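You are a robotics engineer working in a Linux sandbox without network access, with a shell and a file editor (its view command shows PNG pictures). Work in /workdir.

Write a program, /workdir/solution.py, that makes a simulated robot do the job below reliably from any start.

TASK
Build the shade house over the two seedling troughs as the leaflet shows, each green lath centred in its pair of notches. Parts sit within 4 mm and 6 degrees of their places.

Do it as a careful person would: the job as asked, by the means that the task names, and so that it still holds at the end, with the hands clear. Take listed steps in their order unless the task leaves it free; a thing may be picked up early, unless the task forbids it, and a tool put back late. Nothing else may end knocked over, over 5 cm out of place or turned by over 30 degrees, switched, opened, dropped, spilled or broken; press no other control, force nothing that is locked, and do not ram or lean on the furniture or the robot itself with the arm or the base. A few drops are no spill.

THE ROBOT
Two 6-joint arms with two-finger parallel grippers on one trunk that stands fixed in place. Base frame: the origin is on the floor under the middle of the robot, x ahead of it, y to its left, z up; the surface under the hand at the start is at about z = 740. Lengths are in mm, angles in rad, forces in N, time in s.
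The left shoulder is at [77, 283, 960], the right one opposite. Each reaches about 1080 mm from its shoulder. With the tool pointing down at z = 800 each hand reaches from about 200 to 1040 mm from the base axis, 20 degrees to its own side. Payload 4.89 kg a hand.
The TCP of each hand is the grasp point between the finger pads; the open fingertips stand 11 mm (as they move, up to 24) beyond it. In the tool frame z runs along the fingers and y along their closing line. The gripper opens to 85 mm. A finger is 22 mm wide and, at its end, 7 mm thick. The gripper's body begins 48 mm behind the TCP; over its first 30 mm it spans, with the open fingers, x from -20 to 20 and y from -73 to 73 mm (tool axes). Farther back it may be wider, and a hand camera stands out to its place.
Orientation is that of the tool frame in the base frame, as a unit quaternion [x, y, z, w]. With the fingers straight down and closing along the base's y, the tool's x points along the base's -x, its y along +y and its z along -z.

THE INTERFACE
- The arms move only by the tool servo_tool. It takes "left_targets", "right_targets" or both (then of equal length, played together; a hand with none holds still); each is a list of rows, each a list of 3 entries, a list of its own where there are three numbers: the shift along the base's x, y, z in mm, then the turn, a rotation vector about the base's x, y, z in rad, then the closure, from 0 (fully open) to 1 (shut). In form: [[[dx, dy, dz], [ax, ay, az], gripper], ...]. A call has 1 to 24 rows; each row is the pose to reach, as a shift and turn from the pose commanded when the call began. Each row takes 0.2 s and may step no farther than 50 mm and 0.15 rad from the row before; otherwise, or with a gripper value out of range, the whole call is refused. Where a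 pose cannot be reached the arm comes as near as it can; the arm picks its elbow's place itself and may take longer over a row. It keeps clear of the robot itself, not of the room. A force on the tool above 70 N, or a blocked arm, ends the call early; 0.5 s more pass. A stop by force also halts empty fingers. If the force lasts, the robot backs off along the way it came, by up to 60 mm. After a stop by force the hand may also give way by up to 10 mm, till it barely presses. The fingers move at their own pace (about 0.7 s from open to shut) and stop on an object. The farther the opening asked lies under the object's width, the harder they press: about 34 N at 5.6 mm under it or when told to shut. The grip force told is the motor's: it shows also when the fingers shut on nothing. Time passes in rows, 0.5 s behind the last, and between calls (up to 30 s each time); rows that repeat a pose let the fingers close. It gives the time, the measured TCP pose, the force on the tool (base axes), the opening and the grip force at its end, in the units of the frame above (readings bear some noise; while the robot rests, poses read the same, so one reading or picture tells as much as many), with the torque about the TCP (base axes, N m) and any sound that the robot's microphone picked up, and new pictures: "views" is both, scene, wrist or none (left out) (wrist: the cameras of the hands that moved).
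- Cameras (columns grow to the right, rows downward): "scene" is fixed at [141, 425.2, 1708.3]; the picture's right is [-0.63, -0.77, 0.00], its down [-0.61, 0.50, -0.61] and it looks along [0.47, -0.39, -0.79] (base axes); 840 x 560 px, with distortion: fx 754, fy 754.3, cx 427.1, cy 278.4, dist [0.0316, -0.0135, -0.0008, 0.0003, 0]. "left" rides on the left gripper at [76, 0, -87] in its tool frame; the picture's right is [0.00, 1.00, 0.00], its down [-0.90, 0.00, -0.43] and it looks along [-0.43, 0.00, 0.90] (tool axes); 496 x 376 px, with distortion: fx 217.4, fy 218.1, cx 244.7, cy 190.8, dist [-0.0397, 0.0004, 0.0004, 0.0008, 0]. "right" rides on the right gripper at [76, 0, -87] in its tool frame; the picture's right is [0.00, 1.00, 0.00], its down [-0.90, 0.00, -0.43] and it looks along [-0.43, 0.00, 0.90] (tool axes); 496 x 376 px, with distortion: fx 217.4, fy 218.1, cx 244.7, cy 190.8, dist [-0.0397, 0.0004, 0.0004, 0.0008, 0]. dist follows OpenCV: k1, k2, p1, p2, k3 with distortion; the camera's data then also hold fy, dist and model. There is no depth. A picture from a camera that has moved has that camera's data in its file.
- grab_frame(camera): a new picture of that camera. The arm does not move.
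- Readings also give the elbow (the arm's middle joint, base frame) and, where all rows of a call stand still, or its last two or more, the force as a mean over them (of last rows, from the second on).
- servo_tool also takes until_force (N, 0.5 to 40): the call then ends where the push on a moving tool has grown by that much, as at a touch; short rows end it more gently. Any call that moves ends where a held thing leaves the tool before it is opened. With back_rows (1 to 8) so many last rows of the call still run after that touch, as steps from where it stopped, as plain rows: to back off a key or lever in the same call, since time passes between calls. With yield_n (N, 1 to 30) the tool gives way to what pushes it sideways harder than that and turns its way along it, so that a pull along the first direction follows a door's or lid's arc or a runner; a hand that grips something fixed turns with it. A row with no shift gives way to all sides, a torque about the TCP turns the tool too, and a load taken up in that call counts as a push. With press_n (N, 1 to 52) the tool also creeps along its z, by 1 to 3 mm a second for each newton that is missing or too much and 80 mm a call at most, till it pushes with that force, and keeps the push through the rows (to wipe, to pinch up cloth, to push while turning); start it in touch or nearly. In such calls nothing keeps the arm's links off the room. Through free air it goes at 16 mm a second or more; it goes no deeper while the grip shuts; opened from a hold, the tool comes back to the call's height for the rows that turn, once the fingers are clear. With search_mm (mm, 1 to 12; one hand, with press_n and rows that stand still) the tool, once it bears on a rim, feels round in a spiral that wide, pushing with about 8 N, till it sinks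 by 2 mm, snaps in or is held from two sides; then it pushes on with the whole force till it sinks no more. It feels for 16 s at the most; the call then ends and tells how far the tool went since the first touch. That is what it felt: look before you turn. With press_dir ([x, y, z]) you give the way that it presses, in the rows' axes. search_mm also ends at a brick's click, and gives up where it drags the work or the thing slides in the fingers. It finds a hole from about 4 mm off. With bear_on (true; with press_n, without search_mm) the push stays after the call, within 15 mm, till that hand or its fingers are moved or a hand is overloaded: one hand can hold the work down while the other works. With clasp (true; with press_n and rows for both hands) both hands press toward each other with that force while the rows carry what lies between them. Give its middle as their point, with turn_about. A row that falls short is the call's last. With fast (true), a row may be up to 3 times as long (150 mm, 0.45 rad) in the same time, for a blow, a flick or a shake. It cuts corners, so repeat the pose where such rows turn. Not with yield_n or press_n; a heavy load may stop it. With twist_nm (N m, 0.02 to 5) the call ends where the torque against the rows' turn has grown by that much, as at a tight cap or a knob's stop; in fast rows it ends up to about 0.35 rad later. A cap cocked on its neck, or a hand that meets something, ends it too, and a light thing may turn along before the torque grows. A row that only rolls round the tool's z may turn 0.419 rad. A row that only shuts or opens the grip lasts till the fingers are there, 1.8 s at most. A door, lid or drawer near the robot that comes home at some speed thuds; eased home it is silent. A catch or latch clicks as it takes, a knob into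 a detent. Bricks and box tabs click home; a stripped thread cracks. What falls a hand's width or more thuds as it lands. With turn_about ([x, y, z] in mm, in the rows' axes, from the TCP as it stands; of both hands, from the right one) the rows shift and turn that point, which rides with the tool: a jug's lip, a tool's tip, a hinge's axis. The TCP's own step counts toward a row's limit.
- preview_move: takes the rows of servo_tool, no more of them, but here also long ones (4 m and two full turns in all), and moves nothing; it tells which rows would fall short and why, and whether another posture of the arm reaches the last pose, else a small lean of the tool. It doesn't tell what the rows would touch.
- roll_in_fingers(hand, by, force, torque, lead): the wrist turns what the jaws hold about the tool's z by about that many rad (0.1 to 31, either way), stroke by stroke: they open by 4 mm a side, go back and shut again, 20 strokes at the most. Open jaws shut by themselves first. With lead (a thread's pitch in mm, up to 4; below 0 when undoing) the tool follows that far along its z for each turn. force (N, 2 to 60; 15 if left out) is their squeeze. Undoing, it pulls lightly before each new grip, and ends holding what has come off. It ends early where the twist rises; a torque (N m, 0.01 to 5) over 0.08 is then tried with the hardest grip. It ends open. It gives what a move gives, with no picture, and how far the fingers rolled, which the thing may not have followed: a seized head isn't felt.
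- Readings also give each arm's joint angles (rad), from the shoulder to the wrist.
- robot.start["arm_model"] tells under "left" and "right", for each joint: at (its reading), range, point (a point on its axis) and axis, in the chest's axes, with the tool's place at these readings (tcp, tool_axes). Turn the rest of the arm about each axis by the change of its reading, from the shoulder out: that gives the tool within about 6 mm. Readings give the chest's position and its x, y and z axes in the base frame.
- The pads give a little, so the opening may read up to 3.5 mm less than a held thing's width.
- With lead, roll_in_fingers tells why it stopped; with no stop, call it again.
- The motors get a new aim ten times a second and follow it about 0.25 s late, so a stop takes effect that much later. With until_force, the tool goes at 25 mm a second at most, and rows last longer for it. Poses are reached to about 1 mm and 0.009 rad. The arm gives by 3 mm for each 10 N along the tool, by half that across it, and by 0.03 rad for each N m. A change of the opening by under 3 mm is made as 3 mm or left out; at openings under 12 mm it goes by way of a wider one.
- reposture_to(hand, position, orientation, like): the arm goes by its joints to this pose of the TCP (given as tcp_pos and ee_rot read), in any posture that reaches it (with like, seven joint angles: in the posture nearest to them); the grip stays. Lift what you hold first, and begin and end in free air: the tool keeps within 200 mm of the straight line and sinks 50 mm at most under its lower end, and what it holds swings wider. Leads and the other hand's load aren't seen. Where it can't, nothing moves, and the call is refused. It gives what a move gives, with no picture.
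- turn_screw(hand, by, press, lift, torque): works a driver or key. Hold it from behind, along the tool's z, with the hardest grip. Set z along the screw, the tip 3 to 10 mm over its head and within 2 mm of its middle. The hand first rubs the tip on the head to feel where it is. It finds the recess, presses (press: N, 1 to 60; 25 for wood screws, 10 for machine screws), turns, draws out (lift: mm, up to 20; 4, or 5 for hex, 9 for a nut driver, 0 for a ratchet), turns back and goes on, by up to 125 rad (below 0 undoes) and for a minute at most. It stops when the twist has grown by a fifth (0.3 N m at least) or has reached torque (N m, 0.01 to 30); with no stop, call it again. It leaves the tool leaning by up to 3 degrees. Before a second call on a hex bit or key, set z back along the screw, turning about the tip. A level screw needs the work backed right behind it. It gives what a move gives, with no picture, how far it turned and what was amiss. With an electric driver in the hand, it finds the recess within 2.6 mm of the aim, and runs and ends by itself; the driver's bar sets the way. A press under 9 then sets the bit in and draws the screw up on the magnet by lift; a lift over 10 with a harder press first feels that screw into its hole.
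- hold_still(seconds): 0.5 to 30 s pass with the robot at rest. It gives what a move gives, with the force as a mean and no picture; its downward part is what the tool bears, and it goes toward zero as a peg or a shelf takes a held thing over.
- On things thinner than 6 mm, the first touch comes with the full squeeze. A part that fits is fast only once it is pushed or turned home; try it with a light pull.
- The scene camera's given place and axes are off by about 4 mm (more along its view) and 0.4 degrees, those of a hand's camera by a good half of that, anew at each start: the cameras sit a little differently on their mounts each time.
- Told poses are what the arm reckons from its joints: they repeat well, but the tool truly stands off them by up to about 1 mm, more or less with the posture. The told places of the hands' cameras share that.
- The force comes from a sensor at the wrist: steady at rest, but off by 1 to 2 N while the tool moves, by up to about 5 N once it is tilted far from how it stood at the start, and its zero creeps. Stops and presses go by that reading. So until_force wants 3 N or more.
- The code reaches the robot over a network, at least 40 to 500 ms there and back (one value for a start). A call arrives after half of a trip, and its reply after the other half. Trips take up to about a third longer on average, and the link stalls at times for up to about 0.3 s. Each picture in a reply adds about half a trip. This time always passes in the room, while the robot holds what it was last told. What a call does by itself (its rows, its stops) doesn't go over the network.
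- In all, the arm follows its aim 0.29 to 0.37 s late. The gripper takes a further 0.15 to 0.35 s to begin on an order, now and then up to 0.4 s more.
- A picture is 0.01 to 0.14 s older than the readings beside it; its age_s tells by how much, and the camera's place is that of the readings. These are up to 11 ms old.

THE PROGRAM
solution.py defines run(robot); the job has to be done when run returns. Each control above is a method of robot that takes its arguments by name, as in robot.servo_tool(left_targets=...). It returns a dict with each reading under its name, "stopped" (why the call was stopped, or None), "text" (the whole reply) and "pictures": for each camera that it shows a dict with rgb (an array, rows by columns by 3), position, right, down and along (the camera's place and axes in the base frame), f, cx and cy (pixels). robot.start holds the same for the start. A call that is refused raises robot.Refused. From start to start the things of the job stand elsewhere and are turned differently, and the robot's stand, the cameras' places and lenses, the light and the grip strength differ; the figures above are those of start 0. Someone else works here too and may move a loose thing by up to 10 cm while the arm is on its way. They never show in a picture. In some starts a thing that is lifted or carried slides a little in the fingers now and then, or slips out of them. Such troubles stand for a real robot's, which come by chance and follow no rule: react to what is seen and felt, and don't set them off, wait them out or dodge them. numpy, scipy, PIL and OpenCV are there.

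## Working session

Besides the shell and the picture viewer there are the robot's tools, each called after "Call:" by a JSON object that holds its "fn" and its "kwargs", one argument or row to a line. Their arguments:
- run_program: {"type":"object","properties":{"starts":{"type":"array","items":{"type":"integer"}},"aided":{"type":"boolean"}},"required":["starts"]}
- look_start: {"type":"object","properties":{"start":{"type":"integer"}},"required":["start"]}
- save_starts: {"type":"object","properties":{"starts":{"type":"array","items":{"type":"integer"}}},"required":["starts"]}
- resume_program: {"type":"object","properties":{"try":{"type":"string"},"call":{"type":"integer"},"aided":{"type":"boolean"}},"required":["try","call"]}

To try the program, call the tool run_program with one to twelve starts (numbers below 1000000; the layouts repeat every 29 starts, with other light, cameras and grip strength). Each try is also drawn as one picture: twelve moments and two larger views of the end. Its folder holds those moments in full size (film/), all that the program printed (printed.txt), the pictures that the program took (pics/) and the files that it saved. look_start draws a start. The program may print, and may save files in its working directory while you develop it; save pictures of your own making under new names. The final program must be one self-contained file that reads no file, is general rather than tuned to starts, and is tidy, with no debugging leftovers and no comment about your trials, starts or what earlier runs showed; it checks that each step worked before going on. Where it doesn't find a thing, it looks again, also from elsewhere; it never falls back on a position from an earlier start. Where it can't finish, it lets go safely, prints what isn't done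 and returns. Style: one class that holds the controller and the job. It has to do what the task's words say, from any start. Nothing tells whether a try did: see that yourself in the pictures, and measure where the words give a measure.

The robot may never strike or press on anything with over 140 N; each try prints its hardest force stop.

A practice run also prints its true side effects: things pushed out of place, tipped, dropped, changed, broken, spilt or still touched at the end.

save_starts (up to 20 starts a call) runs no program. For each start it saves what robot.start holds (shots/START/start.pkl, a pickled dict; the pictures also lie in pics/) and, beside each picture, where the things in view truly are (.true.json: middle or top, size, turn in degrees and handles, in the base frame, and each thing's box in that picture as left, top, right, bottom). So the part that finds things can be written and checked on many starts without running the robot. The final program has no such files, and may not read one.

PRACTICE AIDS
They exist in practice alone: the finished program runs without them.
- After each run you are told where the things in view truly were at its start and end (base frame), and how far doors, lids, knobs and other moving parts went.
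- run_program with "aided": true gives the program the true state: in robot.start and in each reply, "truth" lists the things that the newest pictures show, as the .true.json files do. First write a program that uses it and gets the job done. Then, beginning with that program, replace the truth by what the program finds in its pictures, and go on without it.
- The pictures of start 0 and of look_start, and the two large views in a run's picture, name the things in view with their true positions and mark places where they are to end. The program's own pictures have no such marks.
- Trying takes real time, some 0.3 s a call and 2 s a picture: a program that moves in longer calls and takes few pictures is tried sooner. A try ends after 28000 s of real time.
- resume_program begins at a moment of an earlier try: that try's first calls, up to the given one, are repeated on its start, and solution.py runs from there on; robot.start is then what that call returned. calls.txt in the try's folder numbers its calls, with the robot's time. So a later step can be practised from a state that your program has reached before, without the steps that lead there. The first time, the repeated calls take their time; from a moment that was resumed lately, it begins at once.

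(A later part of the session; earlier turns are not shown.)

Call:
{"fn": "run_program", "kwargs": {
  "starts": [2096,2052,2011,2025,2026,2027,2028,2029,2030,2031,2032,2034],
  "aided": false
}}

```text
start 2096: the program ran to its end; ended at 770 s after 457 calls; force stops 0; side effects: none; picture: runs/038_start2096/film.png
truly, at the start (base frame, mm): seedling trough middle [471.0, 496.0, 772.0], turned 60.0 degrees; seedling trough middle [606.0, 472.0, 772.0], turned -92.0 degrees; round post middle [675.0, 488.0, 825.0], turned -90.0 degrees; round post middle [675.0, 428.0, 825.0], turned -90.0 degrees; round post middle [675.0, 368.0, 825.0], turned -90.0 degrees; round post middle [675.0, 308.0, 825.0], turned -90.0 degrees; notched beam middle [499.0, 98.0, 761.0], turned -90.0 degrees; notched beam middle [446.0, 98.0, 761.0], turned -90.0 degrees; green lath middle [595.0, -82.0, 757.0], turned -90.0 degrees; green lath middle [595.0, -126.0, 757.0], turned -90.0 degrees; green lath middle [595.0, -170.0, 757.0], turned -90.0 degrees; green lath middle [721.0, -180.0, 757.0], turned 178.0 degrees; green lath middle [595.0, -258.0, 757.0], turned -90.0 degrees; green lath middle [687.0, -338.0, 755.0], turned -100.0 degrees; shade house floor middle [630.0, 98.0, 762.0], turned -90.0 degrees; black potting board middle [575.0, 98.0, 755.0], turned -90.0 degrees
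truly, at the end (base frame, mm): seedling trough middle [668.0, 98.0, 786.0], turned -90.0 degrees; seedling trough middle [592.0, 98.0, 786.0], turned 90.0 degrees; round post middle [560.0, -24.0, 827.0], turned -133.0 degrees; round post middle [700.0, -24.0, 827.0], turned -133.0 degrees; round post middle [560.0, 220.0, 827.0], turned -105.0 degrees; round post middle [700.0, 220.0, 827.0], turned -90.0 degrees; notched beam middle [560.0, 98.0, 891.0], turned -90.0 degrees; notched beam middle [701.0, 99.0, 891.0], turned -90.0 degrees; green lath middle [630.0, 6.0, 899.0], turned 90.0 degrees; green lath middle [630.0, 80.0, 899.0], turned -90.0 degrees; green lath middle [629.0, 117.0, 899.0], turned -90.0 degrees; green lath middle [629.0, 43.0, 899.0], turned 90.0 degrees; green lath middle [630.0, 154.0, 899.0], turned -90.0 degrees; green lath middle [630.0, 191.0, 899.0], turned -90.0 degrees
Setback: a trough slipped out of the fingers
Setback: a lath slipped out of the fingers
The shade house is built.

start 2052: the program ran to its end; ended at 797 s after 404 calls; force stops 0; side effects: none; picture: runs/038_start2052/film.png
truly, at the start (base frame, mm): seedling trough middle [498.0, 271.0, 772.0], turned 95.0 degrees; seedling trough middle [593.0, 231.0, 772.0], turned 66.0 degrees; round post middle [675.0, 338.0, 825.0], turned -90.0 degrees; round post middle [675.0, 278.0, 825.0], turned -90.0 degrees; round post middle [675.0, 218.0, 825.0], turned -90.0 degrees; round post middle [675.0, 158.0, 825.0], turned -90.0 degrees; notched beam middle [499.0, -52.0, 761.0], turned -90.0 degrees; notched beam middle [446.0, -52.0, 761.0], turned -90.0 degrees; green lath middle [536.0, -229.0, 757.0], turned -83.0 degrees; green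 lath middle [595.0, -276.0, 757.0], turned -90.0 degrees; green lath middle [595.0, -320.0, 757.0], turned -90.0 degrees; green lath middle [595.0, -364.0, 757.0], turned -90.0 degrees; green lath middle [595.0, -408.0, 757.0], turned -90.0 degrees; green lath middle [604.0, -481.0, 757.0], turned 108.0 degrees; black potting board middle [575.0, -52.0, 755.0], turned -90.0 degrees; shade house floor middle [630.0, -52.0, 762.0], turned -90.0 degrees
truly, at the end (base frame, mm): seedling trough middle [592.0, -52.0, 786.0], turned 90.0 degrees; seedling trough middle [668.0, -52.0, 786.0], turned -90.0 degrees; round post middle [560.0, -174.0, 827.0], turned -135.0 degrees; round post middle [700.0, -174.0, 827.0], turned -135.0 degrees; round post middle [560.0, 71.0, 827.0], turned -105.0 degrees; round post middle [700.0, 70.0, 827.0], turned -90.0 degrees; notched beam middle [560.0, -51.0, 891.0], turned -90.0 degrees; notched beam middle [700.0, -51.0, 891.0], turned -90.0 degrees; green lath middle [630.0, 41.0, 899.0], turned -90.0 degrees; green lath middle [630.0, 4.0, 899.0], turned -90.0 degrees; green lath middle [630.0, -33.0, 899.0], turned -90.0 degrees; green lath middle [630.0, -70.0, 899.0], turned -90.0 degrees; green lath middle [630.0, -107.0, 899.0], turned -90.0 degrees; green lath middle [629.0, -143.0, 899.0], turned 90.0 degrees
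The shade house is built.

start 2011: the program ran to its end; ended at 668 s after 380 calls; force stops 0; side effects: none; picture: runs/038_start2011/film.png
truly, at the start (base frame, mm): seedling trough middle [523.0, 397.0, 772.0], turned -46.0 degrees; seedling trough middle [635.0, 348.0, 772.0], turned -90.0 degrees; round post middle [725.0, 438.0, 825.0], turned -90.0 degrees; round post middle [725.0, 378.0, 825.0], turned -90.0 degrees; round post middle [725.0, 318.0, 825.0], turned -90.0 degrees; round post middle [725.0, 258.0, 825.0], turned -90.0 degrees; notched beam middle [549.0, 48.0, 761.0], turned -90.0 degrees; notched beam middle [496.0, 48.0, 761.0], turned -90.0 degrees; green lath middle [589.0, -127.0, 757.0], turned 88.0 degrees; green lath middle [645.0, -176.0, 757.0], turned -90.0 degrees; green lath middle [645.0, -220.0, 757.0], turned -90.0 degrees; green lath middle [645.0, -264.0, 757.0], turned -90.0 degrees; green lath middle [645.0, -308.0, 757.0], turned -90.0 degrees; green lath middle [645.0, -352.0, 757.0], turned -90.0 degrees; shade house floor middle [680.0, 48.0, 762.0], turned -90.0 degrees; black potting board middle [625.0, 48.0, 755.0], turned -90.0 degrees
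truly, at the end (base frame, mm): seedling trough middle [718.0, 48.0, 786.0], turned -90.0 degrees; seedling trough middle [642.0, 48.0, 786.0], turned 90.0 degrees; round post middle [750.0, 170.0, 827.0], turned -120.0 degrees; round post middle [610.0, 170.0, 827.0], turned -120.0 degrees; round post middle [610.0, -74.0, 827.0], turned -120.0 degrees; round post middle [750.0, -74.0, 827.0], turned -120.0 degrees; notched beam middle [610.0, 48.0, 891.0], turned -90.0 degrees; notched beam middle [750.0, 47.0, 891.0], turned -90.0 degrees; green lath middle [680.0, 140.0, 899.0], turned 90.0 degrees; green lath middle [680.0, 103.0, 899.0], turned -90.0 degrees; green lath middle [681.0, -44.0, 899.0], turned -90.0 degrees; green lath middle [680.0, 30.0, 899.0], turned -90.0 degrees; green lath middle [681.0, 67.0, 899.0], turned -90.0 degrees; green lath middle [680.0, -7.0, 899.0], turned -90.0 degrees
The shade house is built.

start 2025: the program ran to its end; ended at 601 s after 355 calls; force stops 0; side effects: none; picture: runs/038_start2025/film.png
truly, at the start (base frame, mm): seedling trough middle [478.0, 411.0, 772.0], turned 1.0 degrees; seedling trough middle [589.0, 291.0, 772.0], turned 61.0 degrees; round post middle [675.0, 438.0, 825.0], turned -90.0 degrees; round post middle [675.0, 378.0, 825.0], turned -90.0 degrees; round post middle [675.0, 318.0, 825.0], turned -90.0 degrees; round post middle [675.0, 258.0, 825.0], turned -90.0 degrees; notched beam middle [499.0, 48.0, 761.0], turned -90.0 degrees; notched beam middle [434.0, 84.0, 761.0], turned -99.0 degrees; green lath middle [595.0, -132.0, 757.0], turned -90.0 degrees; green lath middle [595.0, -176.0, 757.0], turned -90.0 degrees; green lath middle [595.0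, -220.0, 757.0], turned -90.0 degrees; green lath middle [595.0, -264.0, 757.0], turned -90.0 degrees; green lath middle [595.0, -308.0, 757.0], turned -90.0 degrees; green lath middle [694.0, -364.0, 757.0], turned 101.0 degrees; shade house floor middle [630.0, 48.0, 762.0], turned -90.0 degrees; black potting board middle [575.0, 48.0, 755.0], turned -90.0 degrees
truly, at the end (base frame, mm): seedling trough middle [668.0, 48.0, 786.0], turned -90.0 degrees; seedling trough middle [592.0, 48.0, 786.0], turned -90.0 degrees; round post middle [700.0, -74.0, 827.0], turned -135.0 degrees; round post middle [560.0, 170.0, 827.0], turned -120.0 degrees; round post middle [560.0, -74.0, 827.0], turned -120.0 degrees; round post middle [700.0, 170.0, 827.0], turned -105.0 degrees; notched beam middle [701.0, 48.0, 891.0], turned -90.0 degrees; notched beam middle [560.0, 48.0, 891.0], turned -90.0 degrees; green lath middle [630.0, -44.0, 899.0], turned -90.0 degrees; green lath middle [630.0, 140.0, 899.0], turned -90.0 degrees; green lath middle [630.0, 29.0, 899.0], turned -90.0 degrees; green lath middle [630.0, 66.0, 899.0], turned -90.0 degrees; green lath middle [630.0, 103.0, 899.0], turned -90.0 degrees; green lath middle [630.0, -7.0, 899.0], turned 90.0 degrees
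The shade house is built.

start 2026: the program ran to its end; ended at 826 s after 469 calls; force stops 0; side effects: none; picture: runs/038_start2026/film.png
truly, at the start (base frame, mm): seedling trough middle [504.0, 349.0, 772.0], turned 82.0 degrees; seedling trough middle [601.0, 315.0, 772.0], turned -110.0 degrees; round post middle [675.0, 388.0, 825.0], turned -90.0 degrees; round post middle [675.0, 328.0, 825.0], turned -90.0 degrees; round post middle [675.0, 268.0, 825.0], turned -90.0 degrees; round post middle [675.0, 208.0, 825.0], turned -90.0 degrees; notched beam middle [499.0, -2.0, 761.0], turned -90.0 degrees; notched beam middle [446.0, -2.0, 761.0], turned -90.0 degrees; green lath middle [595.0, -182.0, 757.0], turned -90.0 degrees; green lath middle [595.0, -226.0, 757.0], turned -90.0 degrees; green lath middle [595.0, -270.0, 757.0], turned -90.0 degrees; green lath middle [595.0, -314.0, 757.0], turned -90.0 degrees; green lath middle [595.0, -358.0, 757.0], turned -90.0 degrees; green lath middle [595.0, -402.0, 757.0], turned -90.0 degrees; shade house floor middle [630.0, -2.0, 762.0], turned -90.0 degrees; black potting board middle [575.0, -2.0, 755.0], turned -90.0 degrees
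truly, at the end (base frame, mm): seedling trough middle [592.0, -2.0, 786.0], turned -90.0 degrees; seedling trough middle [668.0, -2.0, 786.0], turned 90.0 degrees; round post middle [560.0, -124.0, 827.0], turned -135.0 degrees; round post middle [700.0, 120.0, 827.0], turned -105.0 degrees; round post middle [700.0, -124.0, 827.0], turned -120.0 degrees; round post middle [560.0, 120.0, 827.0], turned -105.0 degrees; notched beam middle [560.0, -2.0, 891.0], turned -90.0 degrees; notched beam middle [700.0, -2.0, 891.0], turned -90.0 degrees; green lath middle [630.0, -20.0, 899.0], turned 90.0 degrees; green lath middle [629.0, 53.0, 899.0], turned -90.0 degrees; green lath middle [630.0, 90.0, 899.0], turned -90.0 degrees; green lath middle [630.0, 16.0, 899.0], turned -90.0 degrees; green lath middle [630.0, -57.0, 899.0], turned -90.0 degrees; green lath middle [630.0, -94.0, 899.0], turned -90.0 degrees
Setback: something has been moved
Setback: something has been moved
Setback: a lath slipped out of the fingers
The shade house is built.

start 2027: the program ran to its end; ended at 720 s after 412 calls; force stops 0; side effects: none; picture: runs/038_start2027/film.png
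truly, at the start (base frame, mm): seedling trough middle [600.0, 298.0, 772.0], turned -90.0 degrees; seedling trough middle [680.0, 342.0, 772.0], turned -79.0 degrees; round post middle [775.0, 388.0, 825.0], turned -90.0 degrees; round post middle [775.0, 328.0, 825.0], turned -90.0 degrees; round post middle [775.0, 268.0, 825.0], turned -90.0 degrees; round post middle [775.0, 208.0, 825.0], turned -90.0 degrees; notched beam middle [599.0, -2.0, 761.0], turned -90.0 degrees; notched beam middle [530.0, 274.0, 761.0], turned 92.0 degrees; green lath middle [695.0, -182.0, 757.0], turned -90.0 degrees; green lath middle [695.0, -226.0, 757.0], turned -90.0 degrees; green lath middle [695.0, -270.0, 757.0], turned -90.0 degrees; green lath middle [695.0, -314.0, 757.0], turned -90.0 degrees; green lath middle [695.0, -358.0, 757.0], turned -90.0 degrees; green lath middle [663.0, -428.0, 757.0], turned -87.0 degrees; shade house floor middle [730.0, -2.0, 762.0], turned -90.0 degrees; black potting board middle [675.0, -2.0, 755.0], turned -90.0 degrees
truly, at the end (base frame, mm): seedling trough middle [768.0, -3.0, 786.0], turned 90.0 degrees; seedling trough middle [692.0, -3.0, 786.0], turned -90.0 degrees; round post middle [660.0, 120.0, 827.0], turned -120.0 degrees; round post middle [800.0, 119.0, 827.0], turned -105.0 degrees; round post middle [800.0, -124.0, 827.0], turned -120.0 degrees; round post middle [660.0, -125.0, 827.0], turned -120.0 degrees; notched beam middle [801.0, -3.0, 891.0], turned -90.0 degrees; notched beam middle [660.0, -3.0, 891.0], turned 90.0 degrees; green lath middle [731.0, 52.0, 899.0], turned 90.0 degrees; green lath middle [730.0, -58.0, 899.0], turned -90.0 degrees; green lath middle [731.0, 16.0, 899.0], turned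 -90.0 degrees; green lath middle [730.0, -22.0, 899.0], turned -90.0 degrees; green lath middle [729.0, 89.0, 899.0], turned -90.0 degrees; green lath middle [730.0, -95.0, 899.0], turned -90.0 degrees
Setback: something has been moved
The shade house is built.

start 2028: the program ran to its end; ended at 1109 s after 497 calls; force stops 0; side effects: none; picture: runs/038_start2028/film.png
truly, at the start (base frame, mm): seedling trough middle [505.0, 274.0, 772.0], turned -86.0 degrees; seedling trough middle [638.0, 372.0, 772.0], turned -103.0 degrees; round post middle [725.0, 388.0, 825.0], turned -90.0 degrees; round post middle [725.0, 328.0, 825.0], turned -90.0 degrees; round post middle [725.0, 268.0, 825.0], turned -90.0 degrees; round post middle [725.0, 208.0, 825.0], turned -90.0 degrees; notched beam middle [549.0, -2.0, 761.0], turned -90.0 degrees; notched beam middle [503.0, -32.0, 761.0], turned -87.0 degrees; green lath middle [645.0, -182.0, 757.0], turned -90.0 degrees; green lath middle [672.0, -224.0, 757.0], turned -92.0 degrees; green lath middle [645.0, -270.0, 757.0], turned -90.0 degrees; green lath middle [645.0, -314.0, 757.0], turned -90.0 degrees; green lath middle [645.0, -358.0, 757.0], turned -90.0 degrees; green lath middle [645.0, -402.0, 757.0], turned -90.0 degrees; shade house floor middle [680.0, -2.0, 762.0], turned -90.0 degrees; black potting board middle [625.0, -2.0, 755.0], turned -90.0 degrees
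truly, at the end (base frame, mm): seedling trough middle [642.0, -2.0, 786.0], turned -90.0 degrees; seedling trough middle [718.0, -2.0, 786.0], turned 90.0 degrees; round post middle [610.0, -124.0, 827.0], turned -132.0 degrees; round post middle [750.0, -124.0, 827.0], turned -120.0 degrees; round post middle [750.0, 120.0, 827.0], turned -105.0 degrees; round post middle [610.0, 120.0, 827.0], turned -105.0 degrees; notched beam middle [610.0, -2.0, 891.0], turned -90.0 degrees; notched beam middle [750.0, -2.0, 891.0], turned -90.0 degrees; green lath middle [680.0, -94.0, 899.0], turned -90.0 degrees; green lath middle [680.0, -20.0, 899.0], turned -90.0 degrees; green lath middle [681.0, 90.0, 899.0], turned -90.0 degrees; green lath middle [680.0, 53.0, 899.0], turned -90.0 degrees; green lath middle [680.0, 17.0, 899.0], turned -90.0 degrees; green lath middle [680.0, -57.0, 899.0], turned -90.0 degrees
Setback: a beam slipped out of the fingers
Setback: a beam slipped out of the fingers
Setback: something has been moved
The shade house is built.

start 2029: the program ran to its end; ended at 643 s after 366 calls; force stops 0; side effects: none; picture: runs/038_start2029/film.png
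truly, at the start (base frame, mm): seedling trough middle [532.0, 252.0, 772.0], turned -74.0 degrees; seedling trough middle [635.0, 298.0, 772.0], turned -90.0 degrees; round post middle [725.0, 388.0, 825.0], turned -90.0 degrees; round post middle [725.0, 328.0, 825.0], turned -90.0 degrees; round post middle [725.0, 268.0, 825.0], turned -90.0 degrees; round post middle [725.0, 208.0, 825.0], turned -90.0 degrees; notched beam middle [549.0, -2.0, 761.0], turned -90.0 degrees; notched beam middle [496.0, -2.0, 761.0], turned -90.0 degrees; green lath middle [645.0, -182.0, 757.0], turned -90.0 degrees; green lath middle [645.0, -226.0, 757.0], turned -90.0 degrees; green lath middle [645.0, -270.0, 757.0], turned -90.0 degrees; green lath middle [742.0, -310.0, 757.0], turned 85.0 degrees; green lath middle [645.0, -358.0, 757.0], turned -90.0 degrees; green lath middle [645.0, -402.0, 757.0], turned -90.0 degrees; black potting board middle [625.0, -2.0, 755.0], turned -90.0 degrees; shade house floor middle [680.0, -2.0, 762.0], turned -90.0 degrees
truly, at the end (base frame, mm): seedling trough middle [718.0, -2.0, 786.0], turned -90.0 degrees; seedling trough middle [642.0, -2.0, 786.0], turned 90.0 degrees; round post middle [610.0, 120.0, 827.0], turned -120.0 degrees; round post middle [750.0, 120.0, 827.0], turned -105.0 degrees; round post middle [750.0, -124.0, 827.0], turned -120.0 degrees; round post middle [610.0, -124.0, 827.0], turned -150.0 degrees; notched beam middle [610.0, -2.0, 891.0], turned -90.0 degrees; notched beam middle [750.0, -3.0, 891.0], turned -90.0 degrees; green lath middle [680.0, -94.0, 899.0], turned -90.0 degrees; green lath middle [680.0, 90.0, 899.0], turned -90.0 degrees; green lath middle [680.0, -20.0, 899.0], turned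 -90.0 degrees; green lath middle [680.0, -58.0, 899.0], turned 90.0 degrees; green lath middle [680.0, 53.0, 899.0], turned -90.0 degrees; green lath middle [680.0, 16.0, 899.0], turned -90.0 degrees
Setback: something has been moved
The shade house is built.

start 2030: the program ran to its end; ended at 728 s after 386 calls; force stops 0; side effects: none; picture: runs/038_start2030/film.png
truly, at the start (base frame, mm): seedling trough middle [495.0, 376.0, 772.0], turned 87.0 degrees; seedling trough middle [607.0, 340.0, 772.0], turned 87.0 degrees; round post middle [725.0, 388.0, 825.0], turned -90.0 degrees; round post middle [725.0, 328.0, 825.0], turned -90.0 degrees; round post middle [725.0, 268.0, 825.0], turned -90.0 degrees; round post middle [725.0, 208.0, 825.0], turned -90.0 degrees; notched beam middle [549.0, -2.0, 761.0], turned -90.0 degrees; notched beam middle [496.0, -2.0, 761.0], turned -90.0 degrees; green lath middle [645.0, -182.0, 757.0], turned -90.0 degrees; green lath middle [645.0, -226.0, 757.0], turned -90.0 degrees; green lath middle [645.0, -270.0, 757.0], turned -90.0 degrees; green lath middle [645.0, -314.0, 757.0], turned -90.0 degrees; green lath middle [645.0, -358.0, 757.0], turned -90.0 degrees; green lath middle [645.0, -402.0, 757.0], turned -90.0 degrees; black potting board middle [625.0, -2.0, 755.0], turned -90.0 degrees; shade house floor middle [680.0, -2.0, 762.0], turned -90.0 degrees
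truly, at the end (base frame, mm): seedling trough middle [642.0, -2.0, 786.0], turned -90.0 degrees; seedling trough middle [718.0, -2.0, 786.0], turned -90.0 degrees; round post middle [610.0, -124.0, 827.0], turned -135.0 degrees; round post middle [750.0, 120.0, 827.0], turned -105.0 degrees; round post middle [750.0, -124.0, 827.0], turned -120.0 degrees; round post middle [610.0, 120.0, 827.0], turned -105.0 degrees; notched beam middle [610.0, -2.0, 891.0], turned -90.0 degrees; notched beam middle [751.0, -2.0, 891.0], turned -90.0 degrees; green lath middle [680.0, -94.0, 899.0], turned -90.0 degrees; green lath middle [679.0, 17.0, 899.0], turned -90.0 degrees; green lath middle [680.0, 91.0, 899.0], turned -90.0 degrees; green lath middle [680.0, 54.0, 899.0], turned -90.0 degrees; green lath middle [680.0, -20.0, 899.0], turned -90.0 degrees; green lath middle [679.0, -57.0, 899.0], turned -90.0 degrees
The shade house is built.

start 2031: the program ran to its end; ended at 841 s after 451 calls; force stops 0; side effects: none; picture: runs/038_start2031/film.png
truly, at the start (base frame, mm): seedling trough middle [558.0, 310.0, 772.0], turned -96.0 degrees; seedling trough middle [644.0, 256.0, 772.0], turned 73.0 degrees; round post middle [725.0, 338.0, 825.0], turned -90.0 degrees; round post middle [725.0, 278.0, 825.0], turned -90.0 degrees; round post middle [725.0, 218.0, 825.0], turned -90.0 degrees; round post middle [725.0, 158.0, 825.0], turned -90.0 degrees; notched beam middle [549.0, -52.0, 761.0], turned -90.0 degrees; notched beam middle [496.0, -52.0, 761.0], turned -90.0 degrees; green lath middle [645.0, -232.0, 757.0], turned -90.0 degrees; green lath middle [511.0, -372.0, 757.0], turned -175.0 degrees; green lath middle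 [645.0, -320.0, 757.0], turned -90.0 degrees; green lath middle [645.0, -364.0, 757.0], turned -90.0 degrees; green lath middle [645.0, -408.0, 757.0], turned -90.0 degrees; green lath middle [645.0, -452.0, 757.0], turned -90.0 degrees; shade house floor middle [680.0, -52.0, 762.0], turned -90.0 degrees; black potting board middle [625.0, -52.0, 755.0], turned -90.0 degrees
truly, at the end (base frame, mm): seedling trough middle [642.0, -52.0, 786.0], turned 90.0 degrees; seedling trough middle [718.0, -52.0, 786.0], turned -90.0 degrees; round post middle [610.0, -174.0, 827.0], turned -144.0 degrees; round post middle [750.0, 70.0, 827.0], turned -105.0 degrees; round post middle [610.0, 70.0, 827.0], turned -105.0 degrees; round post middle [750.0, -173.0, 827.0], turned -120.0 degrees; notched beam middle [610.0, -51.0, 891.0], turned -90.0 degrees; notched beam middle [750.0, -51.0, 891.0], turned -90.0 degrees; green lath middle [680.0, -143.0, 899.0], turned -90.0 degrees; green lath middle [680.0, -106.0, 899.0], turned -90.0 degrees; green lath middle [680.0, 41.0, 899.0], turned -90.0 degrees; green lath middle [680.0, 4.0, 899.0], turned -90.0 degrees; green lath middle [680.0, -33.0, 899.0], turned -90.0 degrees; green lath middle [679.0, -70.0, 899.0], turned -90.0 degrees
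Setback: a lath slipped out of the fingers
Setback: a lath slipped out of the fingers
The shade house is built.

start 2032: the program ran to its end; ended at 911 s after 492 calls; force stops 0; side effects: none; picture: runs/038_start2032/film.png
truly, at the start (base frame, mm): seedling trough middle [528.0, 448.0, 772.0], turned 40.0 degrees; seedling trough middle [598.0, 305.0, 772.0], turned -14.0 degrees; round post middle [725.0, 438.0, 825.0], turned -90.0 degrees; round post middle [725.0, 378.0, 825.0], turned -90.0 degrees; round post middle [725.0, 318.0, 825.0], turned -90.0 degrees; round post middle [725.0, 258.0, 825.0], turned -90.0 degrees; notched beam middle [549.0, 48.0, 761.0], turned -90.0 degrees; notched beam middle [441.0, 87.0, 751.0], turned -93.0 degrees; green lath middle [645.0, -132.0, 757.0], turned -90.0 degrees; green lath middle [645.0, -176.0, 757.0], turned -90.0 degrees; green lath middle [645.0, -220.0, 757.0], turned -90.0 degrees; green lath middle [645.0, -264.0, 757.0], turned -90.0 degrees; green lath middle [645.0, -308.0, 757.0], turned -90.0 degrees; green lath middle [656.0, -354.0, 757.0], turned -90.0 degrees; shade house floor middle [680.0, 48.0, 762.0], turned -90.0 degrees; black potting board middle [625.0, 48.0, 755.0], turned -90.0 degrees
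truly, at the end (base frame, mm): seedling trough middle [642.0, 48.0, 786.0], turned -90.0 degrees; seedling trough middle [718.0, 48.0, 786.0], turned -90.0 degrees; round post middle [610.0, 170.0, 827.0], turned -120.0 degrees; round post middle [610.0, -74.0, 827.0], turned -133.0 degrees; round post middle [750.0, 170.0, 827.0], turned -90.0 degrees; round post middle [750.0, -74.0, 827.0], turned -120.0 degrees; notched beam middle [750.0, 49.0, 891.0], turned -90.0 degrees; notched beam middle [610.0, 49.0, 891.0], turned 90.0 degrees; green lath middle [680.0, -43.0, 899.0], turned -90.0 degrees; green lath middle [680.0, 141.0, 899.0], turned -90.0 degrees; green lath middle [680.0, -7.0, 899.0], turned -90.0 degrees; green lath middle [680.0, 67.0, 899.0], turned -90.0 degrees; green lath middle [680.0, 104.0, 899.0], turned -90.0 degrees; green lath middle [679.0, 30.0, 899.0], turned -90.0 degrees
Setback: a trough slipped out of the fingers
Setback: something has been moved
Setback: a beam slipped out of the fingers
The shade house is built.

start 2034: the program ran to its end; ended at 921 s after 461 calls; force stops 0; side effects: none; picture: runs/038_start2034/film.png
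truly, at the start (base frame, mm): seedling trough middle [393.0, 325.0, 772.0], turned 60.0 degrees; seedling trough middle [710.0, 365.0, 768.0], turned 116.0 degrees; round post middle [625.0, 438.0, 825.0], turned -90.0 degrees; round post middle [625.0, 378.0, 825.0], turned -90.0 degrees; round post middle [625.0, 318.0, 825.0], turned -90.0 degrees; round post middle [625.0, 258.0, 825.0], turned -90.0 degrees; notched beam middle [449.0, 48.0, 761.0], turned -90.0 degrees; notched beam middle [396.0, 48.0, 761.0], turned -90.0 degrees; green lath middle [545.0, -132.0, 757.0], turned -90.0 degrees; green lath middle [545.0, -176.0, 757.0], turned -90.0 degrees; green lath middle [545.0, -220.0, 757.0], turned -90.0 degrees; green lath middle [545.0, -264.0, 757.0], turned -90.0 degrees; green lath middle [545.0, -308.0, 757.0], turned -90.0 degrees; green lath middle [545.0, -352.0, 757.0], turned -90.0 degrees; shade house floor middle [580.0, 48.0, 762.0], turned -90.0 degrees; black potting board middle [525.0, 48.0, 755.0], turned -90.0 degrees
truly, at the end (base frame, mm): seedling trough middle [618.0, 48.0, 786.0], turned -90.0 degrees; seedling trough middle [542.0, 48.0, 786.0], turned -90.0 degrees; round post middle [650.0, -74.0, 827.0], turned -135.0 degrees; round post middle [510.0, 170.0, 827.0], turned -120.0 degrees; round post middle [510.0, -74.0, 827.0], turned -121.0 degrees; round post middle [650.0, 170.0, 827.0], turned -105.0 degrees; notched beam middle [510.0, 48.0, 891.0], turned -90.0 degrees; notched beam middle [650.0, 48.0, 891.0], turned -90.0 degrees; green lath middle [580.0, -44.0, 899.0], turned -90.0 degrees; green lath middle [579.0, 140.0, 899.0], turned -90.0 degrees; green lath middle [580.0, -7.0, 899.0], turned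 -90.0 degrees; green lath middle [580.0, 66.0, 899.0], turned -90.0 degrees; green lath middle [580.0, 103.0, 899.0], turned -90.0 degrees; green lath middle [580.0, 30.0, 899.0], turned -90.0 degrees
Setback: a trough slipped out of the fingers
Setback: something has been moved
The shade house is built.
```

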